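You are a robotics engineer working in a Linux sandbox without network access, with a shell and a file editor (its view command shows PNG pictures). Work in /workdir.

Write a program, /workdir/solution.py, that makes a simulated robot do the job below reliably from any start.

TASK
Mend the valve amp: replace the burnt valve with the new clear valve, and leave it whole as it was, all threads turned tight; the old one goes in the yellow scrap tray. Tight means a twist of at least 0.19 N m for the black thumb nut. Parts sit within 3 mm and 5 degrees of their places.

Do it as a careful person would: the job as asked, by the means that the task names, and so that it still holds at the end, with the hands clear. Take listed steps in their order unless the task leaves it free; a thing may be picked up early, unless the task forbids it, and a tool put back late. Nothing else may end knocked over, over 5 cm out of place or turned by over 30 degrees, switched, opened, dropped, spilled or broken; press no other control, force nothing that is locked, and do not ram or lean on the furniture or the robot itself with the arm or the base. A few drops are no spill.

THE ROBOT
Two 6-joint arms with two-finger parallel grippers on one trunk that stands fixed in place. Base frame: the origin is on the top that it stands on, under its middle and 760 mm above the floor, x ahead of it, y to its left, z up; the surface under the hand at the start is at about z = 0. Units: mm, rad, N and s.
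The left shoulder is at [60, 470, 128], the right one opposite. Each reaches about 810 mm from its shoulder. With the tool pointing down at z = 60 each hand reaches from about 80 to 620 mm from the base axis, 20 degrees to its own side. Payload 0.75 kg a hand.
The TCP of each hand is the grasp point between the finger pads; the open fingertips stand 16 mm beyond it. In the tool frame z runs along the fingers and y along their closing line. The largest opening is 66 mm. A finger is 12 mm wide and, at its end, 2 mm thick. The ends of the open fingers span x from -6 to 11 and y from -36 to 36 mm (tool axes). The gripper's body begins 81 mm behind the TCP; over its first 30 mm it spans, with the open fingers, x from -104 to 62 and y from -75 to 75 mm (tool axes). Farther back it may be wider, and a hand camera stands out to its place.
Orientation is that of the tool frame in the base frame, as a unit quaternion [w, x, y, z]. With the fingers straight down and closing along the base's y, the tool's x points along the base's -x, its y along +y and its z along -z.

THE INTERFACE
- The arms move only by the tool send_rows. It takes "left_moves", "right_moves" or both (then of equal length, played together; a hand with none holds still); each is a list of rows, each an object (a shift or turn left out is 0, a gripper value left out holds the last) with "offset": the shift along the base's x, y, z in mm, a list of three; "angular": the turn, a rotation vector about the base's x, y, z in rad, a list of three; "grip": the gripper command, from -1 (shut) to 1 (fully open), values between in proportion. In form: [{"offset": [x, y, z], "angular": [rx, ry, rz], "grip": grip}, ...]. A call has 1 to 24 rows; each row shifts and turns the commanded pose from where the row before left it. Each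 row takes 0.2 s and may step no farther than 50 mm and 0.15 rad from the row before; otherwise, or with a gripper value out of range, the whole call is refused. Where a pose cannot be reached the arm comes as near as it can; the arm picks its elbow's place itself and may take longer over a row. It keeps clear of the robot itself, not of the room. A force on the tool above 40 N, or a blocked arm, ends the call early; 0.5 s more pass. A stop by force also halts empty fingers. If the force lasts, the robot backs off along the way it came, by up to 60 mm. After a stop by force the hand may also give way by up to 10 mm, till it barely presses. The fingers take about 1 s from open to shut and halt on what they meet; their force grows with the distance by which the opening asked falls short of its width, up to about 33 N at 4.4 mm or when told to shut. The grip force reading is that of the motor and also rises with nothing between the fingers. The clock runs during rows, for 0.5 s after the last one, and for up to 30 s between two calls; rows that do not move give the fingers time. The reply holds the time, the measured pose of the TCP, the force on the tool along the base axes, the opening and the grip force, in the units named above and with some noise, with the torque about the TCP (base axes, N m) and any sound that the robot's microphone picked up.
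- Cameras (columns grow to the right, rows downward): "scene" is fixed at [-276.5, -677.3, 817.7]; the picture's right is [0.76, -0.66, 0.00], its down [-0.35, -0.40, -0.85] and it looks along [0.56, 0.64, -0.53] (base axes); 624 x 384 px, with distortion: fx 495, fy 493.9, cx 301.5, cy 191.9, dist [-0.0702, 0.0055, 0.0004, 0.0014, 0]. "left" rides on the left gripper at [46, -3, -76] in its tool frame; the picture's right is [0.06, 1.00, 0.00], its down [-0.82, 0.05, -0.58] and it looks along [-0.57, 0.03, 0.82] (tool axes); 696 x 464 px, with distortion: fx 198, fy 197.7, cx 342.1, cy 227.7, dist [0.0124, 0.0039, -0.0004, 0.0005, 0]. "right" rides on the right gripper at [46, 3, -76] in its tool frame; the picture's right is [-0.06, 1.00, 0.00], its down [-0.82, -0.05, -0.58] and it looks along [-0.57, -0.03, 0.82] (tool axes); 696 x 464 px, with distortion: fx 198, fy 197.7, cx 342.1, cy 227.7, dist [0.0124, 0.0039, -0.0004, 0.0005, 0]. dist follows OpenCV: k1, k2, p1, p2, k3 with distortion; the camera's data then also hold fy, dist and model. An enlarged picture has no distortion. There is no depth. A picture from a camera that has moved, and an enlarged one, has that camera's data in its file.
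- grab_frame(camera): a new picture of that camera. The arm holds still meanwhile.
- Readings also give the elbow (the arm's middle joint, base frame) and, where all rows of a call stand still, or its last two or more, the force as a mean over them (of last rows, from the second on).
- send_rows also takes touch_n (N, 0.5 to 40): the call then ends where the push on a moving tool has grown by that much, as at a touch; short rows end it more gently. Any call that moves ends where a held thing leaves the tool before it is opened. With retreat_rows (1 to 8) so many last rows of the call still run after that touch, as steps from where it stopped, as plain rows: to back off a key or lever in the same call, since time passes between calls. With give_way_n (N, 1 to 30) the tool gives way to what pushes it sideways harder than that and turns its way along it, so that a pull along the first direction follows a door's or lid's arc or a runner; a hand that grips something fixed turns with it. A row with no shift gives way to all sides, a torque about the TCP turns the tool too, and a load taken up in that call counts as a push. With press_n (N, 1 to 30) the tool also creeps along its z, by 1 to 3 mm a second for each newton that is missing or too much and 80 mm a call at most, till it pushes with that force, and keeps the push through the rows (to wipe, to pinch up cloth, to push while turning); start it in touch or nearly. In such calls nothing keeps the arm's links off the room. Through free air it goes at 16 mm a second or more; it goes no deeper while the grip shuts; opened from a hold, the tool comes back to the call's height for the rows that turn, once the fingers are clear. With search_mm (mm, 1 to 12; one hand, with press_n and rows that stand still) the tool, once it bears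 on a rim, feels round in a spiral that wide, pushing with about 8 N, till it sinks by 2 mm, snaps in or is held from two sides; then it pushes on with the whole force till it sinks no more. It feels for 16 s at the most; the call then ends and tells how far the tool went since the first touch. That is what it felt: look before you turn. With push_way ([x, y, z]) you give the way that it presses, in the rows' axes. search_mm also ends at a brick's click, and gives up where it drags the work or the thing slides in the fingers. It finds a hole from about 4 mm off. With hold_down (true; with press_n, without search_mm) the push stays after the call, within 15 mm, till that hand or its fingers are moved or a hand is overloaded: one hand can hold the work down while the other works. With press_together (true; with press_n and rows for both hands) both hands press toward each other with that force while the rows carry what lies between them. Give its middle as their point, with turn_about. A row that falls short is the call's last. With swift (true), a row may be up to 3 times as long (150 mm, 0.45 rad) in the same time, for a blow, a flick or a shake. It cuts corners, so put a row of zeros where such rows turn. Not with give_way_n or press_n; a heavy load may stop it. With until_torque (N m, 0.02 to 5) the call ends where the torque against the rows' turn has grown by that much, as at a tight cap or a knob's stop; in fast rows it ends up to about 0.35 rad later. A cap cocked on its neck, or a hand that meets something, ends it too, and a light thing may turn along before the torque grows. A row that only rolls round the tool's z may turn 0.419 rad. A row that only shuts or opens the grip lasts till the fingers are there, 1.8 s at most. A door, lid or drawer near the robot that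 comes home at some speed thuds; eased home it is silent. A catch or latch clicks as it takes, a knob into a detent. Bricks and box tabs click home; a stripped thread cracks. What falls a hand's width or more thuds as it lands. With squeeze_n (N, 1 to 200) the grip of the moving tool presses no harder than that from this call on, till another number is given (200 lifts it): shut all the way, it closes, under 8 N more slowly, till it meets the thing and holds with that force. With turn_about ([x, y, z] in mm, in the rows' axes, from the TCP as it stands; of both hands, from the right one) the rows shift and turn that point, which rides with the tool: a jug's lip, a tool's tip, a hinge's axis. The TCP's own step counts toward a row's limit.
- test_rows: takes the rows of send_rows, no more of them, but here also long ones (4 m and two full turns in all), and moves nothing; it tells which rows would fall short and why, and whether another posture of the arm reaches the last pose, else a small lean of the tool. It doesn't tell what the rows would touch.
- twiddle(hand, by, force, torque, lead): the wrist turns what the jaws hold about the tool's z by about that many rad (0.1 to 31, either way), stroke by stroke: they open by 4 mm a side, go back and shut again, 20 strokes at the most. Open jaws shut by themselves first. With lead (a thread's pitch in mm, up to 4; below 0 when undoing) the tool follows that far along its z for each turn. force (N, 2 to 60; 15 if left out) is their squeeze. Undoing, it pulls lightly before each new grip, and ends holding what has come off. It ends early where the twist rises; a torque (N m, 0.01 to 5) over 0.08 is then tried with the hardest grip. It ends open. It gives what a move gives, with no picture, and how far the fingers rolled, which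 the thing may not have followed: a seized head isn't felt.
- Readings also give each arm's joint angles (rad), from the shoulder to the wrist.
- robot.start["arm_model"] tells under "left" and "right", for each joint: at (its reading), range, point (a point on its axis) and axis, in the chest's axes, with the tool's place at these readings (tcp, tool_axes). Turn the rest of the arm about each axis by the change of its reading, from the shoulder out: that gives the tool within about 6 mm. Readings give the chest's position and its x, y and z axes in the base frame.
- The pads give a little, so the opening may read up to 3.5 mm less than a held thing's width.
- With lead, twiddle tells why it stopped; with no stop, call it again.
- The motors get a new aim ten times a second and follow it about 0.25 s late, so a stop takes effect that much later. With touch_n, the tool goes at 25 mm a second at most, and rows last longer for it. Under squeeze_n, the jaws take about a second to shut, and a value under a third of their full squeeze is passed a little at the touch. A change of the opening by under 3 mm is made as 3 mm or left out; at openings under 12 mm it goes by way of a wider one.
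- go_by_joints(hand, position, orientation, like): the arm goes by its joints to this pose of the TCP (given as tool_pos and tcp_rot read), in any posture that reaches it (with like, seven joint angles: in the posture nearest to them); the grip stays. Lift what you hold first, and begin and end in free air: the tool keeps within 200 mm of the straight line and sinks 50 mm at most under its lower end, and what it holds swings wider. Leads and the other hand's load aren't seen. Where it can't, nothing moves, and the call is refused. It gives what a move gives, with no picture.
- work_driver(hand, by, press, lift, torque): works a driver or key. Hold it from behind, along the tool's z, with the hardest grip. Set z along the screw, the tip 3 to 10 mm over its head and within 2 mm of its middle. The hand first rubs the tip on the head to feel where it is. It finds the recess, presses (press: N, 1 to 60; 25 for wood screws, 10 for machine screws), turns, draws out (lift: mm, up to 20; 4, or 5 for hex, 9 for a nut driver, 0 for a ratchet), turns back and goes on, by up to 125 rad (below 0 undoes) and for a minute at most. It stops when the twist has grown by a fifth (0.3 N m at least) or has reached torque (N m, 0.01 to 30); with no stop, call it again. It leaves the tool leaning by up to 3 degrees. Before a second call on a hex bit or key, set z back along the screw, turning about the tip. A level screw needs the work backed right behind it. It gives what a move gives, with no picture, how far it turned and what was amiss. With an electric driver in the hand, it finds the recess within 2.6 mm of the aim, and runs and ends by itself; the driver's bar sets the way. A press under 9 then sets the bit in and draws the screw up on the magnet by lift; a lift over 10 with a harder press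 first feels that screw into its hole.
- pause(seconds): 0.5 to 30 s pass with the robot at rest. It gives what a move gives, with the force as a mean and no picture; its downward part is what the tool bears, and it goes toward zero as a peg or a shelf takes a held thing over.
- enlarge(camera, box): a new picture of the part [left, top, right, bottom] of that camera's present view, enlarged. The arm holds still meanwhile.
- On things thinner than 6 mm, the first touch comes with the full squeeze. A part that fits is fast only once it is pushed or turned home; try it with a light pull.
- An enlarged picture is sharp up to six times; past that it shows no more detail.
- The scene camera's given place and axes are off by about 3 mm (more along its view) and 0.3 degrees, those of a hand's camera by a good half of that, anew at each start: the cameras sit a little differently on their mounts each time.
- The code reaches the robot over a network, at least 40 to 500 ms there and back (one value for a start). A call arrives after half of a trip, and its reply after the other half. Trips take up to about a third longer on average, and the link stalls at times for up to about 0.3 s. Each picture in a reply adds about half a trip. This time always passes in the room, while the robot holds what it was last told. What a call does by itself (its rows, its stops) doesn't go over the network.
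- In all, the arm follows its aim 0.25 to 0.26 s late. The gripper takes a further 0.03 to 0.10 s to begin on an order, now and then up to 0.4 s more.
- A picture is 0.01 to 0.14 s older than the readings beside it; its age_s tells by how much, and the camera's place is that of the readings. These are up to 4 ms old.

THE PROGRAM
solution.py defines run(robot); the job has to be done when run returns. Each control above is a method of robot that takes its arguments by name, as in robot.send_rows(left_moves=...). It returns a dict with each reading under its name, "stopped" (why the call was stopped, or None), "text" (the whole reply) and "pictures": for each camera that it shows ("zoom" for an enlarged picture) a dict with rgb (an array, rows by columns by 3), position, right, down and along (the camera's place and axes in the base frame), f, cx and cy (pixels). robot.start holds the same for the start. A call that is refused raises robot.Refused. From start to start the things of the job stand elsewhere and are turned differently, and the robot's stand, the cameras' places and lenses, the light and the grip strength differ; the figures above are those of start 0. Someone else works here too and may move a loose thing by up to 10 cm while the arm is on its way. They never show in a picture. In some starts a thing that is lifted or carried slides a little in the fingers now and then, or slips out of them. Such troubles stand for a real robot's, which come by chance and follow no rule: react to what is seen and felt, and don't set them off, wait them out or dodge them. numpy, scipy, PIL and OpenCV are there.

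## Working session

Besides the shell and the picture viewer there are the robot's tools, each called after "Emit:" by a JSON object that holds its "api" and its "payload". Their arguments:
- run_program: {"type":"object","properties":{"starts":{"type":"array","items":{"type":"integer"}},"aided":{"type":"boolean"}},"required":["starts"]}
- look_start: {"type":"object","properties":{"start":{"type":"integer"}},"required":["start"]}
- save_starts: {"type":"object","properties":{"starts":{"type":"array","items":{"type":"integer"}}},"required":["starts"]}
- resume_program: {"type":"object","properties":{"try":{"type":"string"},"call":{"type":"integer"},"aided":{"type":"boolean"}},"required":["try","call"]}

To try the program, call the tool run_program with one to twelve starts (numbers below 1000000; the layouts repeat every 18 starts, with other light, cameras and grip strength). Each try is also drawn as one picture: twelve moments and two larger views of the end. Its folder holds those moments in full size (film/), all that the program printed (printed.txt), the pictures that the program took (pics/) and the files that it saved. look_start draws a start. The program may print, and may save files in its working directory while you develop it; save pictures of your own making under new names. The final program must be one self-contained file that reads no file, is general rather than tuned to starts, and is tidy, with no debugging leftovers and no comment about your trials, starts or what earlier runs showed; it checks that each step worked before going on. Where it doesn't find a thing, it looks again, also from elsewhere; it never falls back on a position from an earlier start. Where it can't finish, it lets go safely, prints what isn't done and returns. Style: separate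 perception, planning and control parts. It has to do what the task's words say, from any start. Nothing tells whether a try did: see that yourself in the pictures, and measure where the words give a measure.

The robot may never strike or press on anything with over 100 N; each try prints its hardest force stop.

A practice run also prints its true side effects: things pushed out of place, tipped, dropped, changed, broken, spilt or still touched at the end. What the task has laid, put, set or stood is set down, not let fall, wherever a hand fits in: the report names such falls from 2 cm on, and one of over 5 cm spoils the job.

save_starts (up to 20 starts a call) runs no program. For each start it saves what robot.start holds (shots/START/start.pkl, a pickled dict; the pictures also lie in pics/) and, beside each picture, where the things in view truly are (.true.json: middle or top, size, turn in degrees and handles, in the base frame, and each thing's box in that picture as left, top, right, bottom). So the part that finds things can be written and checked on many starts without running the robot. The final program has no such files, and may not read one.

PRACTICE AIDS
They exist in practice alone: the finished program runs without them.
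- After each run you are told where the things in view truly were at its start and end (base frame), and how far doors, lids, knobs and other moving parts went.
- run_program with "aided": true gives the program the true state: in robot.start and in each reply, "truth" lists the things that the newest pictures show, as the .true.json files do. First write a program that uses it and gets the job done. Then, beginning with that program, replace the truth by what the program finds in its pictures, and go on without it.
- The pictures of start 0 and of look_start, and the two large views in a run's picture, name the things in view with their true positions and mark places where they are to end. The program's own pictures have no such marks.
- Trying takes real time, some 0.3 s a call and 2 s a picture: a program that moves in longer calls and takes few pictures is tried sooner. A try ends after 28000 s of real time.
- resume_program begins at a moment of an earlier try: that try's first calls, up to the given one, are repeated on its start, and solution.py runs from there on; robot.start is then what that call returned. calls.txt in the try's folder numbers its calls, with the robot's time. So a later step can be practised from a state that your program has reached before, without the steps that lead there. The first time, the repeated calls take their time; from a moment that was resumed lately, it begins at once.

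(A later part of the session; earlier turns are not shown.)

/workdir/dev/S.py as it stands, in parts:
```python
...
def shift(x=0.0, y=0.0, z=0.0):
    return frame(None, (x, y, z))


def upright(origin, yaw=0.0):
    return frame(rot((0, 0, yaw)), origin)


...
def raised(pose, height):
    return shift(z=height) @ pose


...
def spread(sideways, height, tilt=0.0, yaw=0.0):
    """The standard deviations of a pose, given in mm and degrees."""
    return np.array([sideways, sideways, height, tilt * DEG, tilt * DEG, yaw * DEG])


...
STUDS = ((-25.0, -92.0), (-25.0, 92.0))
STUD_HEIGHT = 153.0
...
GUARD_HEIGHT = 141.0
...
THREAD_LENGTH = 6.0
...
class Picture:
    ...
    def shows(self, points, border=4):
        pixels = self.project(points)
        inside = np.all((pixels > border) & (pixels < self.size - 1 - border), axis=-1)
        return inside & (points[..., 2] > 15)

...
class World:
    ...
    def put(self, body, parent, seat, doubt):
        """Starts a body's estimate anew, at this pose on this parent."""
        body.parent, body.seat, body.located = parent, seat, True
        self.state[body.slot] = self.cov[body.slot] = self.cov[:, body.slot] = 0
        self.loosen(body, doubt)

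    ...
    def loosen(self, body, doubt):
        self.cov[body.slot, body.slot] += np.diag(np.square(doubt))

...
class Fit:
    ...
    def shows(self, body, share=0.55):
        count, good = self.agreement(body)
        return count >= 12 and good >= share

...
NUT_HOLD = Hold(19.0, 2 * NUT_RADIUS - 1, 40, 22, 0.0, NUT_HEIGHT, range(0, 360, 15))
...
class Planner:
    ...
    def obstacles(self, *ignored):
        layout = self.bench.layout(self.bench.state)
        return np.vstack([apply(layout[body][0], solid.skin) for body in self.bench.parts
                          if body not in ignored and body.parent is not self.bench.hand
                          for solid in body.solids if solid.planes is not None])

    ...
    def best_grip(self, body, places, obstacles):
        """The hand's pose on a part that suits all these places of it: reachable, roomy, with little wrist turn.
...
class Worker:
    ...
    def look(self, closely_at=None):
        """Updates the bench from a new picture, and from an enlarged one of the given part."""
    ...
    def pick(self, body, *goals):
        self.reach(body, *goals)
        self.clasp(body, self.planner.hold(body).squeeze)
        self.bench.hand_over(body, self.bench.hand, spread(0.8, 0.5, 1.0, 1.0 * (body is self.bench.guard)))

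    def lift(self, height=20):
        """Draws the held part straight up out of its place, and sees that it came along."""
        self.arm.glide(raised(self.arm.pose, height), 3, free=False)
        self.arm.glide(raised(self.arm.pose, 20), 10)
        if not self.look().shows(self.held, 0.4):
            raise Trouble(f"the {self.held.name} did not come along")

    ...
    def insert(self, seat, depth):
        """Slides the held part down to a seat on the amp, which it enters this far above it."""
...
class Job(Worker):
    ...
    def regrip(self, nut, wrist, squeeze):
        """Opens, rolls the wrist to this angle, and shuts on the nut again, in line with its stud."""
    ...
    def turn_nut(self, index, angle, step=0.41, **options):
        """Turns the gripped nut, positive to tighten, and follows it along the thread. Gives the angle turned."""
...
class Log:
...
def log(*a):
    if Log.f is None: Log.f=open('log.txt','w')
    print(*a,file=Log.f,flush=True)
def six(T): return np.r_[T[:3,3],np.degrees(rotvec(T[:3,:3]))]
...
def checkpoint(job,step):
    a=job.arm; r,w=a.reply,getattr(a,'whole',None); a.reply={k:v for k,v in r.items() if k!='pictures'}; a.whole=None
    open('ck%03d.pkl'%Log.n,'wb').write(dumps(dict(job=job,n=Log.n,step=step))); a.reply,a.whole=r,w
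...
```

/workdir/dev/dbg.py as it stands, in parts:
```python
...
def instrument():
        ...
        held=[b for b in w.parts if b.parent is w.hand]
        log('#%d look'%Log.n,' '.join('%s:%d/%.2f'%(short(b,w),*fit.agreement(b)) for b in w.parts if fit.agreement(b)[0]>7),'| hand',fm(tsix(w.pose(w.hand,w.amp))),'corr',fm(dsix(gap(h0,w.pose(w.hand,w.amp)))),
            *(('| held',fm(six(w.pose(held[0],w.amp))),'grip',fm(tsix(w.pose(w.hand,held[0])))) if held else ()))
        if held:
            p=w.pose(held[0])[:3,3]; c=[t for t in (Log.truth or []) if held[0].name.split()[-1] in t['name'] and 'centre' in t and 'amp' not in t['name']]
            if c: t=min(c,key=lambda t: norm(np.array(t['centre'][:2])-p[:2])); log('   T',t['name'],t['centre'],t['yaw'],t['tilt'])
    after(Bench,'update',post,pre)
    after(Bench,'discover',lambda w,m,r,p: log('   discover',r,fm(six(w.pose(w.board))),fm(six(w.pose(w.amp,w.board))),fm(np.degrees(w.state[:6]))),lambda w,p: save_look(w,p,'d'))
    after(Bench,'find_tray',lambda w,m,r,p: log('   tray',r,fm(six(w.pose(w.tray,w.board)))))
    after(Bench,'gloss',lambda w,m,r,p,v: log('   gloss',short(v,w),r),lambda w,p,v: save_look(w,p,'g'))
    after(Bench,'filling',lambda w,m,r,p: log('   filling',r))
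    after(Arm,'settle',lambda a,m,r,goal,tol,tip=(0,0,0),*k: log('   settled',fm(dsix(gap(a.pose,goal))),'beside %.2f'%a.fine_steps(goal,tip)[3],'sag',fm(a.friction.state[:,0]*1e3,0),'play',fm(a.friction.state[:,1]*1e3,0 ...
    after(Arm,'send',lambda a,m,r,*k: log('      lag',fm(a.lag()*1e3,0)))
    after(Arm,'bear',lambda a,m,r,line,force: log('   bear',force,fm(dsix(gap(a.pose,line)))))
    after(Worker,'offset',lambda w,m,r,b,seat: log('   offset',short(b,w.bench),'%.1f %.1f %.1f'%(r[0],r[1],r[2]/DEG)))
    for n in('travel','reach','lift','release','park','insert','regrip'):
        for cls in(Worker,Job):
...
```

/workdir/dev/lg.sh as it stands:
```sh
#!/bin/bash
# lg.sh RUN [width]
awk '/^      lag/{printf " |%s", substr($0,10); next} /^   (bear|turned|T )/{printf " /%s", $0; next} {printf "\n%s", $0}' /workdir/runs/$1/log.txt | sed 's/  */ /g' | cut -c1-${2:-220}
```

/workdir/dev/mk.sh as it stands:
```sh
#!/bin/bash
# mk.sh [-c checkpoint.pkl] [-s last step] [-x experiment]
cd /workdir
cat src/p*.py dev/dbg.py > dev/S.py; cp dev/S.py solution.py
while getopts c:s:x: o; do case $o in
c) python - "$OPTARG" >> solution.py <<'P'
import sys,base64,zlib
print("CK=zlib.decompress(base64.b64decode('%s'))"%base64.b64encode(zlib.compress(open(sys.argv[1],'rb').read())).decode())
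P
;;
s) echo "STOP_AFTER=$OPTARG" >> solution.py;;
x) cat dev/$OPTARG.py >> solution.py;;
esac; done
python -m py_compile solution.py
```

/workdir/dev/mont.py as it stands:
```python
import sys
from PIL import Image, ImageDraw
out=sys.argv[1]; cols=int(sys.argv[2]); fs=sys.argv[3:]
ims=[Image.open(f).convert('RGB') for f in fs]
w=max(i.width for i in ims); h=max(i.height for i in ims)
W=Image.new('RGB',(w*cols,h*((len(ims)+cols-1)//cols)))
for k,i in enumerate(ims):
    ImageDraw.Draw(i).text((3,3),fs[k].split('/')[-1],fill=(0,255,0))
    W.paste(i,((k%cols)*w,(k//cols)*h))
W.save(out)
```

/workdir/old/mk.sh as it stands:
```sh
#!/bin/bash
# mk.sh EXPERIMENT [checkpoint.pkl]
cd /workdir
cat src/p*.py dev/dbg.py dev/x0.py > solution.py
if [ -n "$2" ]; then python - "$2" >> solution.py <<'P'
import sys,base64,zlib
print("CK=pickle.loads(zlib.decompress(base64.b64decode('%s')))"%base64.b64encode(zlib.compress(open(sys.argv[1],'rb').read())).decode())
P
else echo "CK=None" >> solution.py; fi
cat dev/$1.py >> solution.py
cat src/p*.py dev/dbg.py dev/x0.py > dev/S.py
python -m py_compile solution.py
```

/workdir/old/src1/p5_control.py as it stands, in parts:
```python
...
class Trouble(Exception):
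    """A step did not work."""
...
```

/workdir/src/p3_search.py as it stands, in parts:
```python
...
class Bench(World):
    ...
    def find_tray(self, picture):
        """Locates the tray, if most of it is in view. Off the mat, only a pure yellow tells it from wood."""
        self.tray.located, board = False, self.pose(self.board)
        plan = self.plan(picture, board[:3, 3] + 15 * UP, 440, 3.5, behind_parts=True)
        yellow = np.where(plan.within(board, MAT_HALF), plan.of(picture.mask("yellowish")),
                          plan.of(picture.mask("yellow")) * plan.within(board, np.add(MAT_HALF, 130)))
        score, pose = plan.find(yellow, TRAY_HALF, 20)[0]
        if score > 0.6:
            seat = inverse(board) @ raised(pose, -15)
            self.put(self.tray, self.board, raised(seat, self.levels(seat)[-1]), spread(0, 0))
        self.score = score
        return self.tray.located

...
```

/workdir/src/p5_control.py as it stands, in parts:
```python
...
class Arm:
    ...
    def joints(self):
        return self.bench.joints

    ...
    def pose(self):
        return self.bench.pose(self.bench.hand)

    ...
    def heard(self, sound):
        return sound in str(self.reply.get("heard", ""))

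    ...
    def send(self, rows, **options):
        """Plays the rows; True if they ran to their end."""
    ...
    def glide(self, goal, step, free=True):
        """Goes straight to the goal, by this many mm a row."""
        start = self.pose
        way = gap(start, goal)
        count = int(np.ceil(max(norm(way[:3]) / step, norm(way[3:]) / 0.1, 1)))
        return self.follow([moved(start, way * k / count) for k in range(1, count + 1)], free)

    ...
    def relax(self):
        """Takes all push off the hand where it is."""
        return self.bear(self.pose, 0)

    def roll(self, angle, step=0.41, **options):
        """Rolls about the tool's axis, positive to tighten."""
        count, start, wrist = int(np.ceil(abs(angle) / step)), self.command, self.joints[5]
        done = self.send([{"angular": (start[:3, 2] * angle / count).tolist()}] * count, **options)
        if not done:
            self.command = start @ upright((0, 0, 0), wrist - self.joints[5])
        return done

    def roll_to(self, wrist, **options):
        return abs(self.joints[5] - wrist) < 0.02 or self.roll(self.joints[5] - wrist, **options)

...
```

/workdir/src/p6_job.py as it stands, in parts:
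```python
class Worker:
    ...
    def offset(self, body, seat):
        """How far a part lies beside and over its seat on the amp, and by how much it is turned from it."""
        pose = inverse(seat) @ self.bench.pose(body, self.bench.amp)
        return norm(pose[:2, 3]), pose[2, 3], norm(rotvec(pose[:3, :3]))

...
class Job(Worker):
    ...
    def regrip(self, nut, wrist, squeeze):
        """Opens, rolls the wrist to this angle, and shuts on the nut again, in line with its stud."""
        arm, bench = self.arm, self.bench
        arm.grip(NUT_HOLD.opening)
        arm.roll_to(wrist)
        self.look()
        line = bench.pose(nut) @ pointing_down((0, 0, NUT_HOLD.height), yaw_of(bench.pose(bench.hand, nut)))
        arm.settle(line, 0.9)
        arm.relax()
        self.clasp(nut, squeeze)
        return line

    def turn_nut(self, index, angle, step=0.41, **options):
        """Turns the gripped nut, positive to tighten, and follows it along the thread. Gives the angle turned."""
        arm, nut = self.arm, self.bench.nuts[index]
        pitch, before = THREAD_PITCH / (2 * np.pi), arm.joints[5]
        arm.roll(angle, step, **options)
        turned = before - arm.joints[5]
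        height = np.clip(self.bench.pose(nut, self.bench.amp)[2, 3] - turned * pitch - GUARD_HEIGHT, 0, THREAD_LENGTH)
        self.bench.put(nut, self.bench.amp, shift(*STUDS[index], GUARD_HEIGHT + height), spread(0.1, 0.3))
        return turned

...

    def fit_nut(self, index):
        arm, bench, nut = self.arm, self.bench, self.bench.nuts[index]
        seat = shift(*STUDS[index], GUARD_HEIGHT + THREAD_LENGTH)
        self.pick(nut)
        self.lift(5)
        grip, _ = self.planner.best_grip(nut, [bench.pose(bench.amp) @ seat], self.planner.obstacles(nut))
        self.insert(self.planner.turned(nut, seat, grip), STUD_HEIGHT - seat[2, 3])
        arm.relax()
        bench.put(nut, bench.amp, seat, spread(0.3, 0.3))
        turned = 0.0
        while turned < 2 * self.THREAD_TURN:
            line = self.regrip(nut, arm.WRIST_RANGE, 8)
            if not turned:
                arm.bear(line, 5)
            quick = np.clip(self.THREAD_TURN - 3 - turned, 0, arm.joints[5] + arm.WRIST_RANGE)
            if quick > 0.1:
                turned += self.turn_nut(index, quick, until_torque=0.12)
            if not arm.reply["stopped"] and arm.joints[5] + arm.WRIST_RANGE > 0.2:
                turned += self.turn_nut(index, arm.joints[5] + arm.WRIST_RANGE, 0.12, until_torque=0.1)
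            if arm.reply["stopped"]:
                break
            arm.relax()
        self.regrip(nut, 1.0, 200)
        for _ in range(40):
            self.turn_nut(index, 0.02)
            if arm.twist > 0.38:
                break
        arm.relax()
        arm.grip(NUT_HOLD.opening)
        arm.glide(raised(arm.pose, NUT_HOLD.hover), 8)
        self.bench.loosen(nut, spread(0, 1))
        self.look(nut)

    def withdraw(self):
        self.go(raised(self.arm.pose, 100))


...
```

```bash
cd /workdir; bash dev/lg.sh 028_start0 230 | grep -E "^#3(5[5-9]|6[0-9]|7[0-6])"; python dev/mont.py /tmp/a.png 2 runs/028_start0/L36*.png runs/028_start0/L37*.png; ls runs/028_start0/L3[67]*.png
```

```text
#355 1r [0.0 0.0 0.0] 0.00 g0 squeeze_n=8 t 541.9 p [237.7 61.2 176.9] J6 2.841 F [0.2 2.3 -0.4] T [-0.03 -0.03 0.01] op 23.9 8.9 | [0 -14 -23 5 4 -3]
#356 14r [0.0 0.0 0.0] -5.68 until_torque=0.12 t 545.9 p [238.2 59.9 176.5] J6 -2.834 F [0.7 -2.3 -0.5] T [0.04 0.02 0.06] op 22.8 5.1 | [0 -18 -17 4 3 -19] / turned 5.675 twist 0.06
#357 1r [0.0 0.0 0.0] 0.00 g40 t 547.0 p [237.2 60.4 176.5] J6 -2.848 F [-0.4 1.0 -2.0] T [-0.04 -0.05 0.02] op 39.9 0.0 | [-0 -16 -21 1 4 -4]
#358 14r [0.0 0.0 0.0] 5.68 t 550.6 p [238.2 59.5 176.6] J6 2.836 F [1.7 -2.0 -0.6] T [-0.06 -0.01 -0.04] op 39.9 0.1 | [-0 -17 -19 4 7 9]
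#359 look board:42/0.88 amp:106/0.90 guard:326/0.92 nut0:73/0.78 | hand [-24.8 -92.5 163.1 -0.1 0.1 97.1] corr [-0.4 0.4 -0.3 0.1 0.0 0.4]
#360 2r [1.4 -1.5 -7.1] -0.01 t 552.5 p [238.3 59.7 176.1] J6 2.841 F [-2.2 1.9 -0.5] T [-0.02 -0.05 0.06] op 39.9 0.0 | [-1 1 -23 4 7 -9]
#361 2r [-0.4 -0.2 -0.2] -0.01 t 553.7 p [237.2 60.6 175.2] J6 2.834 F [-2.2 5.0 -1.8] T [-0.07 -0.05 0.01] op 39.9 0.1 | [-2 1 -26 5 4 -9]
#362 2r [1.0 -0.2 6.1] 0.01 t 554.9 p [238.4 59.0 176.7] J6 2.834 F [-3.1 3.7 -1.9] T [-0.02 0.04 -0.01] op 39.9 0.0 | [-0 -16 -15 -1 -6 5]
#363 2r [-0.1 -0.2 -6.3] 0.00 t 556.1 p [238.5 59.7 173.9] J6 2.841 F [-3.1 5.0 -2.1] T [-0.04 -0.04 -0.05] op 39.9 0.0 | [-1 -2 -25 4 5 2]
#364 2r [-1.1 1.4 12.4] -0.01 t 557.2 p [237.4 59.8 176.4] J6 2.840 F [0.3 -0.1 -2.7] T [-0.06 -0.08 0.04] op 39.9 0.0 | [-2 -24 -25 4 4 -11]
#365 2r [0.6 -1.4 -4.9] 0.01 t 558.4 p [238.0 58.7 176.6] J6 2.840 F [-1.1 2.3 -2.7] T [0.00 -0.06 -0.02] op 39.9 0.0 | [-1 -12 -26 1 8 -3] / bear 0 [-0.6 1.1 -0.2 0.4 0.1 0.0]
#366 1r [0.0 0.0 0.0] 0.00 g0 squeeze_n=8 t 560.6 p [237.7 58.9 177.0] J6 2.840 F [0.3 2.6 -0.3] T [-0.06 -0.06 0.00] op 23.6 8.1 | [-3 -13 -24 6 4 -3]
#367 14r [0.0 0.0 0.0] -5.68 until_torque=0.12 t 565.3 p [239.0 58.9 177.0] J6 -2.841 F [1.3 -3.3 -0.2] T [0.11 -0.02 0.05] op 22.8 6.6 | [0 -14 -21 4 3 -13] / turned 5.680 twist 0.05
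#368 1r [0.0 0.0 0.0] 0.00 g40 t 566.5 p [238.6 58.6 176.9] J6 -2.847 F [0.4 -0.9 -0.7] T [-0.01 -0.04 0.06] op 39.9 0.0 | [1 -14 -22 -0 5 -6]
#369 14r [0.0 0.0 0.0] 5.68 t 570.1 p [239.1 57.8 178.8] J6 2.831 F [0.6 -1.6 -0.4] T [0.02 -0.03 -0.04] op 39.9 0.2 | [-0 -13 -18 3 5 13]
#370 look board:41/0.95 amp:116/0.87 guard:321/0.93 nut0:68/0.75 | hand [-23.7 -94.4 165.3 0.1 0.3 96.8] corr [-0.1 0.2 -0.2 0.1 0.1 0.4]
#371 2r [-2.4 2.9 -1.4] -0.01 t 572.0 p [237.4 59.7 174.9] J6 2.841 F [3.4 -5.7 0.5] T [-0.04 0.05 0.02] op 39.9 0.0 | [2 -19 -18 -0 9 -6]
#372 2r [2.6 -2.7 -0.2] 0.00 t 573.2 p [237.3 59.5 176.4] J6 2.840 F [-1.3 3.2 -1.3] T [0.05 -0.01 0.03] op 39.9 0.1 | [-4 -11 -23 6 0 -5] / bear 0 [0.1 0.2 -1.5 -0.2 0.2 0.2]
#373 1r [0.0 0.0 0.0] 0.00 g0 squeeze_n=8 t 575.4 p [237.7 59.1 176.3] J6 2.840 F [-1.5 1.5 0.3] T [-0.02 -0.06 0.01] op 23.6 5.7 | [-3 -9 -25 6 6 -6]
#374 2r [0.0 0.0 0.0] -0.62 until_torque=0.12 t 576.6 p [236.5 58.8 176.3] J6 2.225 F [-1.0 2.0 0.3] T [0.10 0.01 0.03] op 23.6 5.4 | [-4 -9 -27 -0 6 -13] / turned 0.615 twist 0.03
#375 24r [0.0 0.0 0.0] -2.83 until_torque=0.1 t 582.5 p [238.1 62.6 176.3] J6 -0.613 F [-2.1 5.5 -0.2] T [0.14 0.12 0.07] op 22.8 7.6 
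#376 19r [0.0 0.0 0.0] -2.24 until_torque=0.1 t 590.0 p [242.2 52.8 178.2] J6 -2.854 F [0.2 1.9 -1.3] T [-0.05 -0.01 0.00] op 5.3 2.1 STOP stopped in row 19 (left hand): the held thing left the tool; the commanded pose is now the 
runs/028_start0/L370.png
runs/028_start0/L379.pngTraceback (most recent call last):
  File "/workdir/dev/mont.py", line 4, in <module>
    ims=[Image.open(f).convert('RGB') for f in fs]
         ~~~~~~~~~~^^^
    fp = builtins.open(filename, "rb")
FileNotFoundError: [Errno 2] No such file or directory: 'runs/028_start0/L36*.png'
```

View /tmp/a.png

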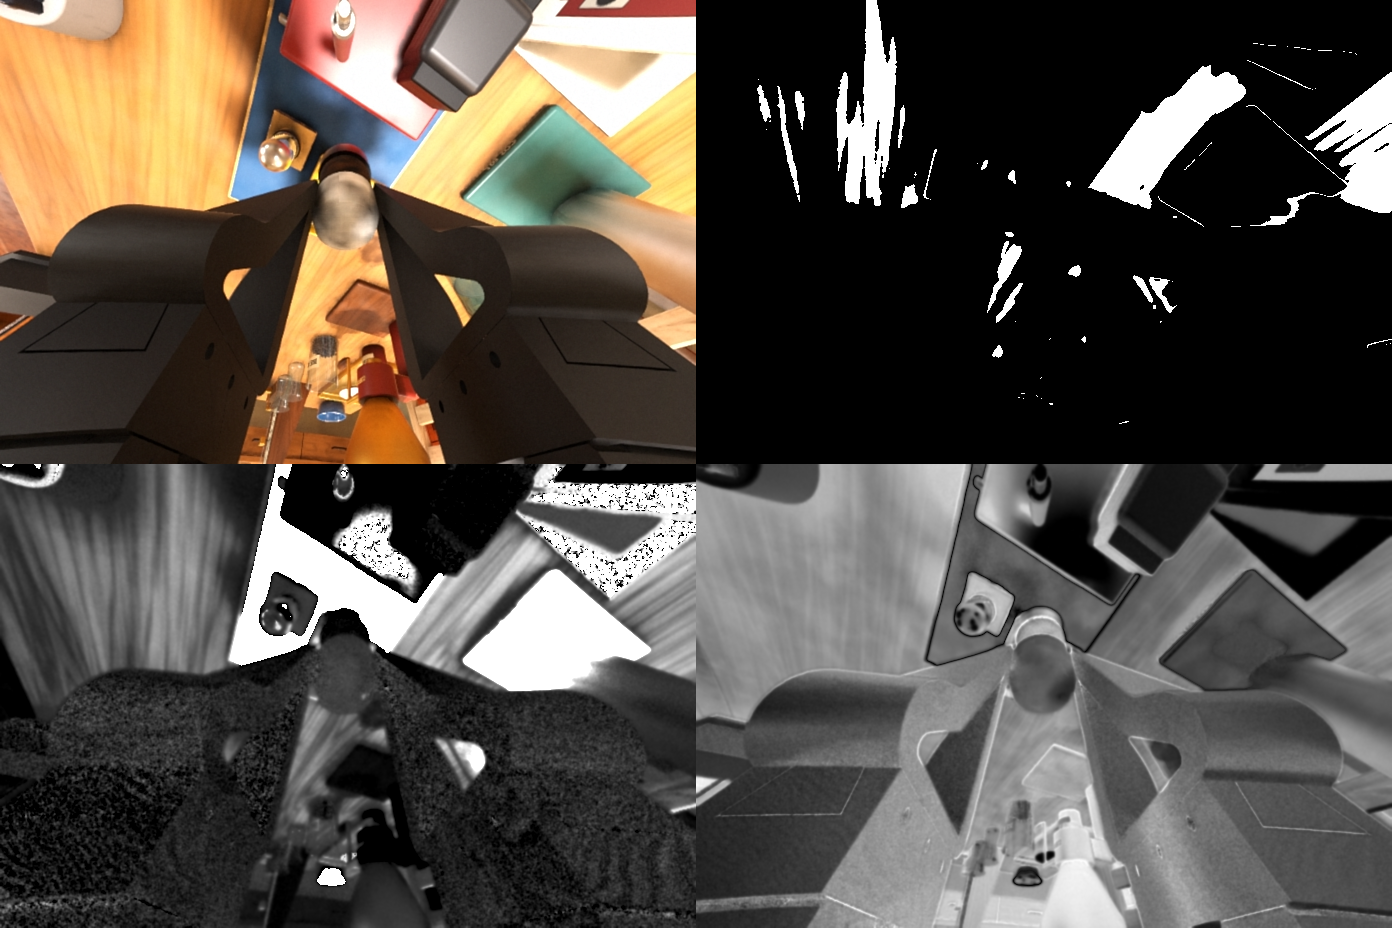

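```bash
cd /workdir; python dev/mont.py /tmp/a.png 2 runs/028_start0/L370.png runs/028_start0/L379.png; grep -B1 -A1 "^#375 " runs/027_start0/log.txt | cut -c1-400; tail -20 runs/028_start0/calls.txt | cut -c1-200; ls runs/028_start0 | grep -v "^L"
```

```text
#374 24r [0.0 0.0 0.0] -2.82 until_torque=0.1 t 577.5 p [238.2 62.5 172.8] J6 -0.614 F [-1.6 1.1 -2.0] T [0.06 0.08 0.07] op 22.8 8.2  
#375 19r [0.0 0.0 0.0] -2.23 until_torque=0.1 t 582.5 p [240.1 59.1 172.9] J6 -2.625 F [0.7 0.8 0.8] T [-0.08 -0.02 -0.12] op 23.2 9.7 STOP stopped in row 18 (left hand): the torque grew by the amount asked; the commanded pose is now the measured one 
      lag [0 0 0 0 0 0]
370 570.3 s grab_frame
371 572.0 s send_rows
372 573.2 s send_rows
373 575.4 s send_rows
374 576.6 s send_rows
375 582.5 s send_rows
376 590.0 s send_rows
377 591.4 s send_rows
378 594.2 s send_rows
379 594.4 s grab_frame
380 595.9 s send_rows
381 597.1 s send_rows
382 598.3 s send_rows
383 599.5 s send_rows
384 600.7 s send_rows
385 601.9 s send_rows
386 603.2 s send_rows
387 604.4 s send_rows
388 605.5 s send_rows
389 606.9 s send_rows
calls.txt
film
film.png
log.txt
pics
printed.txt
solution.py
```

View /tmp/a.png

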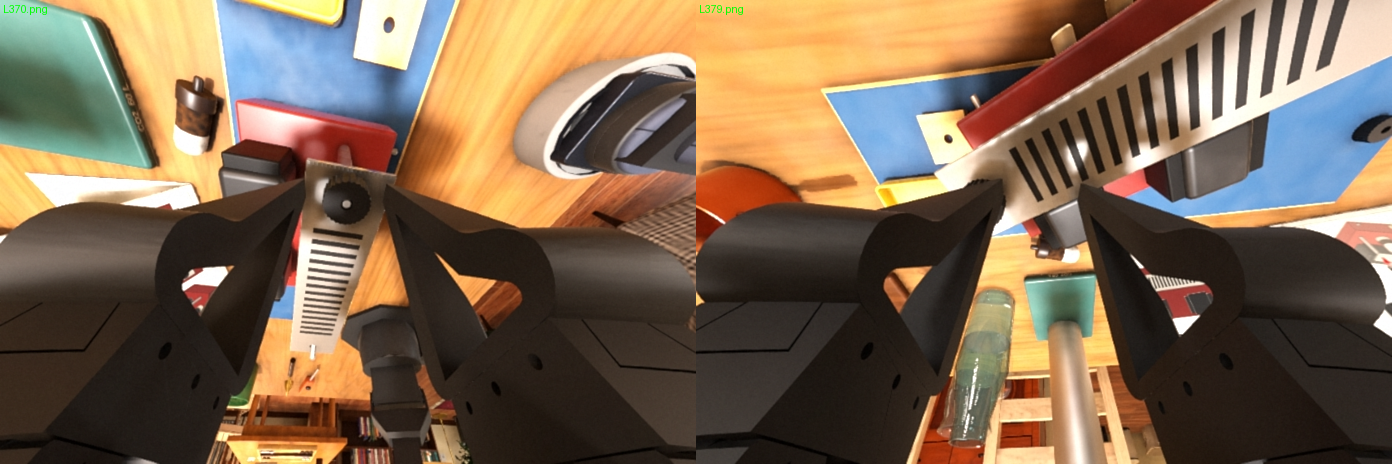

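```bash
cd /workdir; cat > dev/x1.py <<'E'
def EXPERIMENT(job):
    self=job; index=0
    arm, bench, nut = self.arm, self.bench, self.bench.nuts[index]
    seat = shift(*STUDS[index], GUARD_HEIGHT + THREAD_LENGTH)
    self.pick(nut)
    self.lift(5)
    grip, _ = self.planner.best_grip(nut, [bench.pose(bench.amp) @ seat], self.planner.obstacles(nut))
    self.insert(self.planner.turned(nut, seat, grip), STUD_HEIGHT - seat[2, 3])
    arm.relax()
    bench.put(nut, bench.amp, seat, spread(0.3, 0.3))
    turned = 0.0
    for i in range(6):
        self.regrip(nut, arm.WRIST_RANGE, 22)
        turned += self.turn_nut(index, arm.joints[5] + arm.WRIST_RANGE)
    checkpoint(job,9); log('CK',Log.n,turned)
    self.regrip(nut, arm.WRIST_RANGE, 200)
    while arm.joints[5]>-2.9:
        turned += self.turn_nut(index, 0.1)
        if arm.twist>0.16: break
    log('TOTAL',turned)
    self.regrip(nut, 1.0, 200)
    for _ in range(60):
        self.turn_nut(index, 0.02)
        if _%5==4: self.look(); log('   amp',six(bench.pose(bench.amp,bench.board)))
        if arm.heard('crack') or arm.twist>1.0: break
E
bash dev/mk.sh -c runs/027_start0/ck284.pkl -x x1
```

```text
(no output)
```

Emit:
{"api": "resume_program", "payload": {"try": "027_start0", "call": 284, "aided": true}}

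```text
start 0: the program ran to its end; ended at 684 s after 210 calls; force stops 0; side effects: amp nut1 is still touched; picture: runs/029_start0/film.png
truly, at the start (base frame, mm): red valve amp middle [258.0, 150.0, 88.0], turned -90.0 degrees; steel valve guard middle [240.0, 150.0, 146.0], turned -90.0 degrees; clear valve middle [240.0, 186.0, 103.0], turned -90.0 degrees; clear valve middle [220.0, -35.0, 54.0], turned -90.0 degrees; black thumb nut middle [240.0, 242.0, 158.0], turned -90.0 degrees; black thumb nut middle [240.0, 58.0, 158.0], turned -90.0 degrees; burnt valve middle [240.0, 114.0, 103.0], turned -90.0 degrees; amp scrap top [309.0, -82.0, 15.0], turned -90.0 degrees; music box lid middle [268.0, -630.0, 80.0], turned to -0.0 degrees (shut 0.0, open 100.0); coffee mill crank middle [490.0, -383.0, 101.0], turned to 0.0 degrees (shut 0.0, open 360.0); valve amp leaflet middle [464.0, 356.0, 133.0], turned -90.0 degrees; coffee bean jar middle [470.0, -470.0, 50.0], turned -90.0 degrees; music box crank middle [280.0, -657.0, 40.0], turned to 0.0 degrees (shut 0.0, open 360.0); music box middle [270.0, -630.0, 38.0], turned -90.0 degrees; coffee pot middle [270.0, -263.0, 45.0], turned 90.0 degrees; tea glass middle [450.0, -620.0, 43.0], turned 90.0 degrees
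truly, at the end (base frame, mm): red valve amp middle [258.0, 149.0, 88.0], turned -90.0 degrees; steel valve guard middle [240.0, 148.0, 145.0], turned -91.0 degrees; clear valve middle [240.0, 185.0, 103.0], turned -90.0 degrees; clear valve middle [240.0, 113.0, 103.0], turned -90.0 degrees; black thumb nut middle [270.0, 415.0, 17.0], turned -106.0 degrees; black thumb nut middle [240.0, 57.0, 158.0], turned -150.0 degrees; burnt valve middle [397.0, 66.0, 16.0], turned 156.0 degrees; amp scrap top [309.0, -83.0, 15.0], turned -90.0 degrees; repair work board middle [265.0, 149.0, 13.0], turned -90.0 degrees; yellow scrap tray middle [309.0, -83.0, 22.0], turned -90.0 degrees; music box lid middle [268.0, -630.0, 80.0], turned to -0.0 degrees (shut 0.0, open 100.0); coffee mill crank middle [490.0, -383.0, 101.0], turned to 0.0 degrees (shut 0.0, open 360.0); soda bottle middle [520.0, -60.0, 98.0], turned 90.0 degrees; coffee bean jar middle [470.0, -470.0, 50.0], turned -90.0 degrees; music box crank middle [280.0, -657.0, 40.0], turned to 0.0 degrees (shut 0.0, open 360.0); music box middle [270.0, -630.0, 38.0], turned -90.0 degrees
truly, parts that move: music box lid turns from 0 (shut) to 100 (open) degrees: -0 at the start, -0 to -0 on the way, -0 at the end; coffee mill crank turns from 0 (shut) to 360 (open) degrees: 0 at the start, 0 to 0 on the way, 0 at the end; music box crank turns from 0 (shut) to 360 (open) degrees: 0 at the start, 0 to 0 on the way, 0 at the end
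```

```bash
cd /workdir; grep -E "CK|TOTAL|amp \[" runs/029_start0/log.txt; bash dev/lg.sh 029_start0 300 | sed -n '/^CK/,$p' | grep turned | sed -E 's/^(#[0-9]+).* p (\[[^]]*\]) J6 ([-0-9.]+) F (\[[^]]*\]).* op ([0-9.]+) .*\| \[.* ([-0-9]+)\] \/ turned ([-0-9.]+) twist ([-0-9.]+)/\1 \2 \3 op\5 lag\6 tw\8/' | awk 'NR%4==1 || NR>52'
```

```text
CK 372 34.06571542850242
TOTAL 37.655933121982464
   amp [-0.57  0.79  0.12 -0.02  0.   -0.13]
   amp [-0.56  0.77  0.12 -0.02  0.   -0.14]
   amp [-0.58  0.77  0.12 -0.02  0.   -0.15]
   amp [-0.58  0.78  0.12 -0.02  0.   -0.17]
   amp [-0.58  0.77  0.12 -0.02  0.   -0.18]
   amp [-0.57  0.72  0.13 -0.02  0.   -0.19]
   amp [-0.55  0.72  0.13 -0.02  0.   -0.19]
   amp [-0.52  0.69  0.13 -0.02  0.   -0.19]
   amp [-0.49  0.64  0.13 -0.03  0.   -0.19]
   amp [-0.46  0.62  0.13 -0.03  0.   -0.19]
   amp [-0.41  0.52  0.14 -0.03  0.   -0.19]
   amp [-0.39  0.47  0.13 -0.03  0.   -0.2 ]
#381 [236.6 60.1 173.5] 2.752 op23.2 lag-21 tw0.09
#385 [236.2 60.2 173.5] 2.349 op23.2 lag-19 tw0.09
#389 [235.9 60.3 173.4] 1.950 op23.2 lag-17 tw0.07
#393 [235.8 60.6 173.6] 1.545 op23.2 lag-13 tw0.06
#397 [235.7 60.9 173.5] 1.148 op23.2 lag-16 tw0.06
#401 [235.7 61.1 173.0] 0.747 op23.2 lag-15 tw0.09
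#405 [236.0 61.4 173.0] 0.344 op23.2 lag-10 tw0.06
#409 [236.3 61.5 173.0] -0.051 op23.2 lag-17 tw0.08
#413 [236.6 61.5 173.0] -0.457 op23.2 lag-12 tw0.07
#423 [236.3 60.9 173.1] 0.974 op22.0 lag-18 tw0.21
#427 [236.4 61.0 173.1] 0.899 op22.0 lag-24 tw0.27
#432 [236.3 61.0 173.1] 0.820 op22.0 lag-25 tw0.39
#437 [236.3 61.1 173.1] 0.744 op22.0 lag-29 tw0.47
#442 [236.3 61.1 173.1] 0.668 op22.0 lag-32 tw0.54
#443 [236.3 61.2 173.2] 0.648 op22.4 lag-30 tw0.54
#444 [236.3 61.2 173.2] 0.628 op22.4 lag-33 tw0.57
#445 [236.3 61.2 173.2] 0.606 op22.4 lag-31 tw0.57
#447 [236.2 61.2 173.2] 0.593 op22.4 lag-37 tw0.62
#448 [236.2 61.2 173.2] 0.569 op22.4 lag-33 tw0.67
#449 [236.2 61.2 173.2] 0.552 op22.4 lag-37 tw0.65
#450 [236.1 61.3 173.2] 0.531 op22.4 lag-37 tw0.60
#451 [235.9 61.4 173.2] 0.510 op22.8 lag-35 tw0.63
#453 [235.7 61.3 172.9] 0.489 op22.8 lag-34 tw0.64
#454 [235.6 61.4 172.9] 0.466 op22.8 lag-31 tw0.63
#455 [235.4 61.6 172.9] 0.443 op23.2 lag-27 tw0.59
#456 [235.4 61.6 172.9] 0.431 op23.2 lag-37 tw0.60
#457 [235.3 61.8 172.9] 0.408 op23.2 lag-33 tw0.59
#459 [235.2 62.1 173.0] 0.382 op23.2 lag-27 tw0.60
#460 [235.2 62.2 173.0] 0.368 op23.2 lag-34 tw0.55
#461 [235.0 62.4 173.0] 0.346 op23.6 lag-31 tw0.55
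#462 [234.9 62.6 173.0] 0.321 op23.6 lag-24 tw0.55
#463 [235.0 62.6 173.2] 0.305 op23.6 lag-29 tw0.47
#465 [234.9 62.6 173.2] 0.290 op23.6 lag-34 tw0.61
#466 [234.9 63.0 173.3] 0.258 op23.6 lag-23 tw0.36
#467 [234.9 63.1 173.3] 0.246 op23.6 lag-31 tw0.64
#468 [234.9 63.2 173.2] 0.227 op23.6 lag-32 tw0.74
#469 [234.9 63.2 173.2] 0.209 op23.6 lag-34 tw0.75
#471 [235.0 63.2 173.2] 0.190 op23.6 lag-33 tw0.78
#472 [235.1 63.2 173.2] 0.171 op23.6 lag-36 tw0.79
#473 [235.1 63.3 173.2] 0.152 op23.6 lag-37 tw0.79
#474 [235.2 63.2 173.2] 0.134 op23.6 lag-39 tw0.79
#475 [235.3 63.6 173.2] 0.099 op23.2 lag-24 tw0.51
#477 [235.1 64.0 173.3] 0.082 op23.2 lag-26 tw0.49
#478 [235.2 64.1 173.3] 0.066 op22.8 lag-31 tw0.48
#479 [235.2 64.4 173.2] 0.040 op22.8 lag-23 tw0.51
#480 [235.3 64.5 173.3] 0.024 op22.8 lag-30 tw0.52
#481 [235.4 64.8 173.3] 0.002 op22.4 lag-24 tw0.55
#483 [235.5 64.9 173.3] -0.016 op22.4 lag-28 tw0.55
#484 [235.5 65.0 173.3] -0.030 op22.4 lag-34 tw0.56
#485 [235.7 65.0 173.2] -0.052 op22.0 lag-33 tw0.55
#486 [235.7 65.2 173.2] -0.073 op22.0 lag-30 tw0.57
#487 [235.8 65.4 173.2] -0.096 op22.0 lag-28 tw0.56
#489 [235.9 65.4 173.2] -0.110 op22.0 lag-35 tw0.52
#490 [235.8 65.7 173.2] -0.129 op22.0 lag-35 tw0.54
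#491 [235.9 65.9 173.2] -0.154 op21.7 lag-31 tw0.46
#492 [236.0 66.1 173.2] -0.175 op21.7 lag-31 tw0.53
#493 [236.1 66.3 173.3] -0.201 op21.7 lag-24 tw0.49
```

```bash
cd /workdir; python - <<'E'
p='src/p5_control.py'; s=open(p).read()
s=s.replace('''        count, start, wrist = int(np.ceil(abs(angle) / step)), self.command, self.joints[5]
        done = self.send([{"angular": (start[:3, 2] * angle / count).tolist()}] * count, **options)
        if not done:
            self.command = start @ upright((0, 0, 0), wrist - self.joints[5])
        return done
''','''        count = int(np.ceil(abs(angle) / step))
        return self.send([{"angular": (self.command[:3, 2] * angle / count).tolist()}] * count, **options)
''')
open(p,'w').write(s)
p='src/p6_job.py'; s=open(p).read()
a=s.index("    def fit_nut"); b=s.index("    def withdraw")
s=s[:a]+'''    def fit_nut(self, index):
        arm, bench, nut = self.arm, self.bench, self.bench.nuts[index]
        seat = shift(*STUDS[index], GUARD_HEIGHT + THREAD_LENGTH)
        self.pick(nut)
        self.lift(5)
        grip, _ = self.planner.best_grip(nut, [bench.pose(bench.amp) @ seat], self.planner.obstacles(nut))
        self.insert(self.planner.turned(nut, seat, grip), STUD_HEIGHT - seat[2, 3])
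        arm.relax()
        bench.put(nut, bench.amp, seat, spread(0.3, 0.3))
        left = self.THREAD_TURN - 1.0
        while left > 0.2:
            self.regrip(nut, arm.WRIST_RANGE, NUT_HOLD.squeeze)
            left -= self.turn_nut(index, min(left, arm.joints[5] + arm.WRIST_RANGE), until_torque=0.3)
        self.tighten(index)
        arm.grip(NUT_HOLD.opening)
        arm.glide(raised(arm.pose, NUT_HOLD.hover), 8)
        bench.loosen(nut, spread(0, 1))
        self.look(nut)
        if self.offset(nut, shift(*STUDS[index], GUARD_HEIGHT))[1] > 1.5:
            raise Trouble("a thumb nut is stuck above the guard")

    def tighten(self, index):
        """Turns a nut on in small steps till its twist, beyond the wrist's own friction, is well over tight."""
        arm, twists = self.arm, []
        for _ in range(4):
            self.regrip(self.bench.nuts[index], 2.0, 200)
            while arm.joints[5] > -2.0:
                friction = min(np.median(twists[:6]), 0.2) if twists else 0.2
                recent = np.array(twists[-4:] or [0.0]) - friction
                if recent[-1] > 1.75 * self.TIGHT or recent.min() > 1.25 * self.TIGHT:
                    return
                self.turn_nut(index, 0.07 if recent[-1] > 0.08 else 0.15)
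                twists.append(arm.twist)
        raise Trouble("a thumb nut does not get tight")

'''+s[b:]
s=s.replace('''        arm.grip(NUT_HOLD.opening)
        arm.roll_to(wrist)
        self.look()
''','''        arm.grip(NUT_HOLD.opening + 10)
        arm.roll_to(wrist)
        if not self.look().shows(nut, 0.45):
            raise Trouble("the thumb nut is not where it was")
''')
s=s.replace('''        arm.roll(angle, step, **options)
        turned''','''        if not arm.roll(angle, step, **options):
            raise Trouble("a thumb nut does not turn as it should")
        turned''')
open(p,'w').write(s)
p='src/p3_search.py'; s=open(p).read()
s=s.replace("if score > 0.6:","if score > 0.5:")
open(p,'w').write(s)
p='dev/dbg.py'; s=open(p).read()
s=s.replace("log('   tray',r,","log('   tray',r,'%.2f'%w.score,")
open(p,'w').write(s)
E
bash dev/mk.sh
```

```text
(no output)
```

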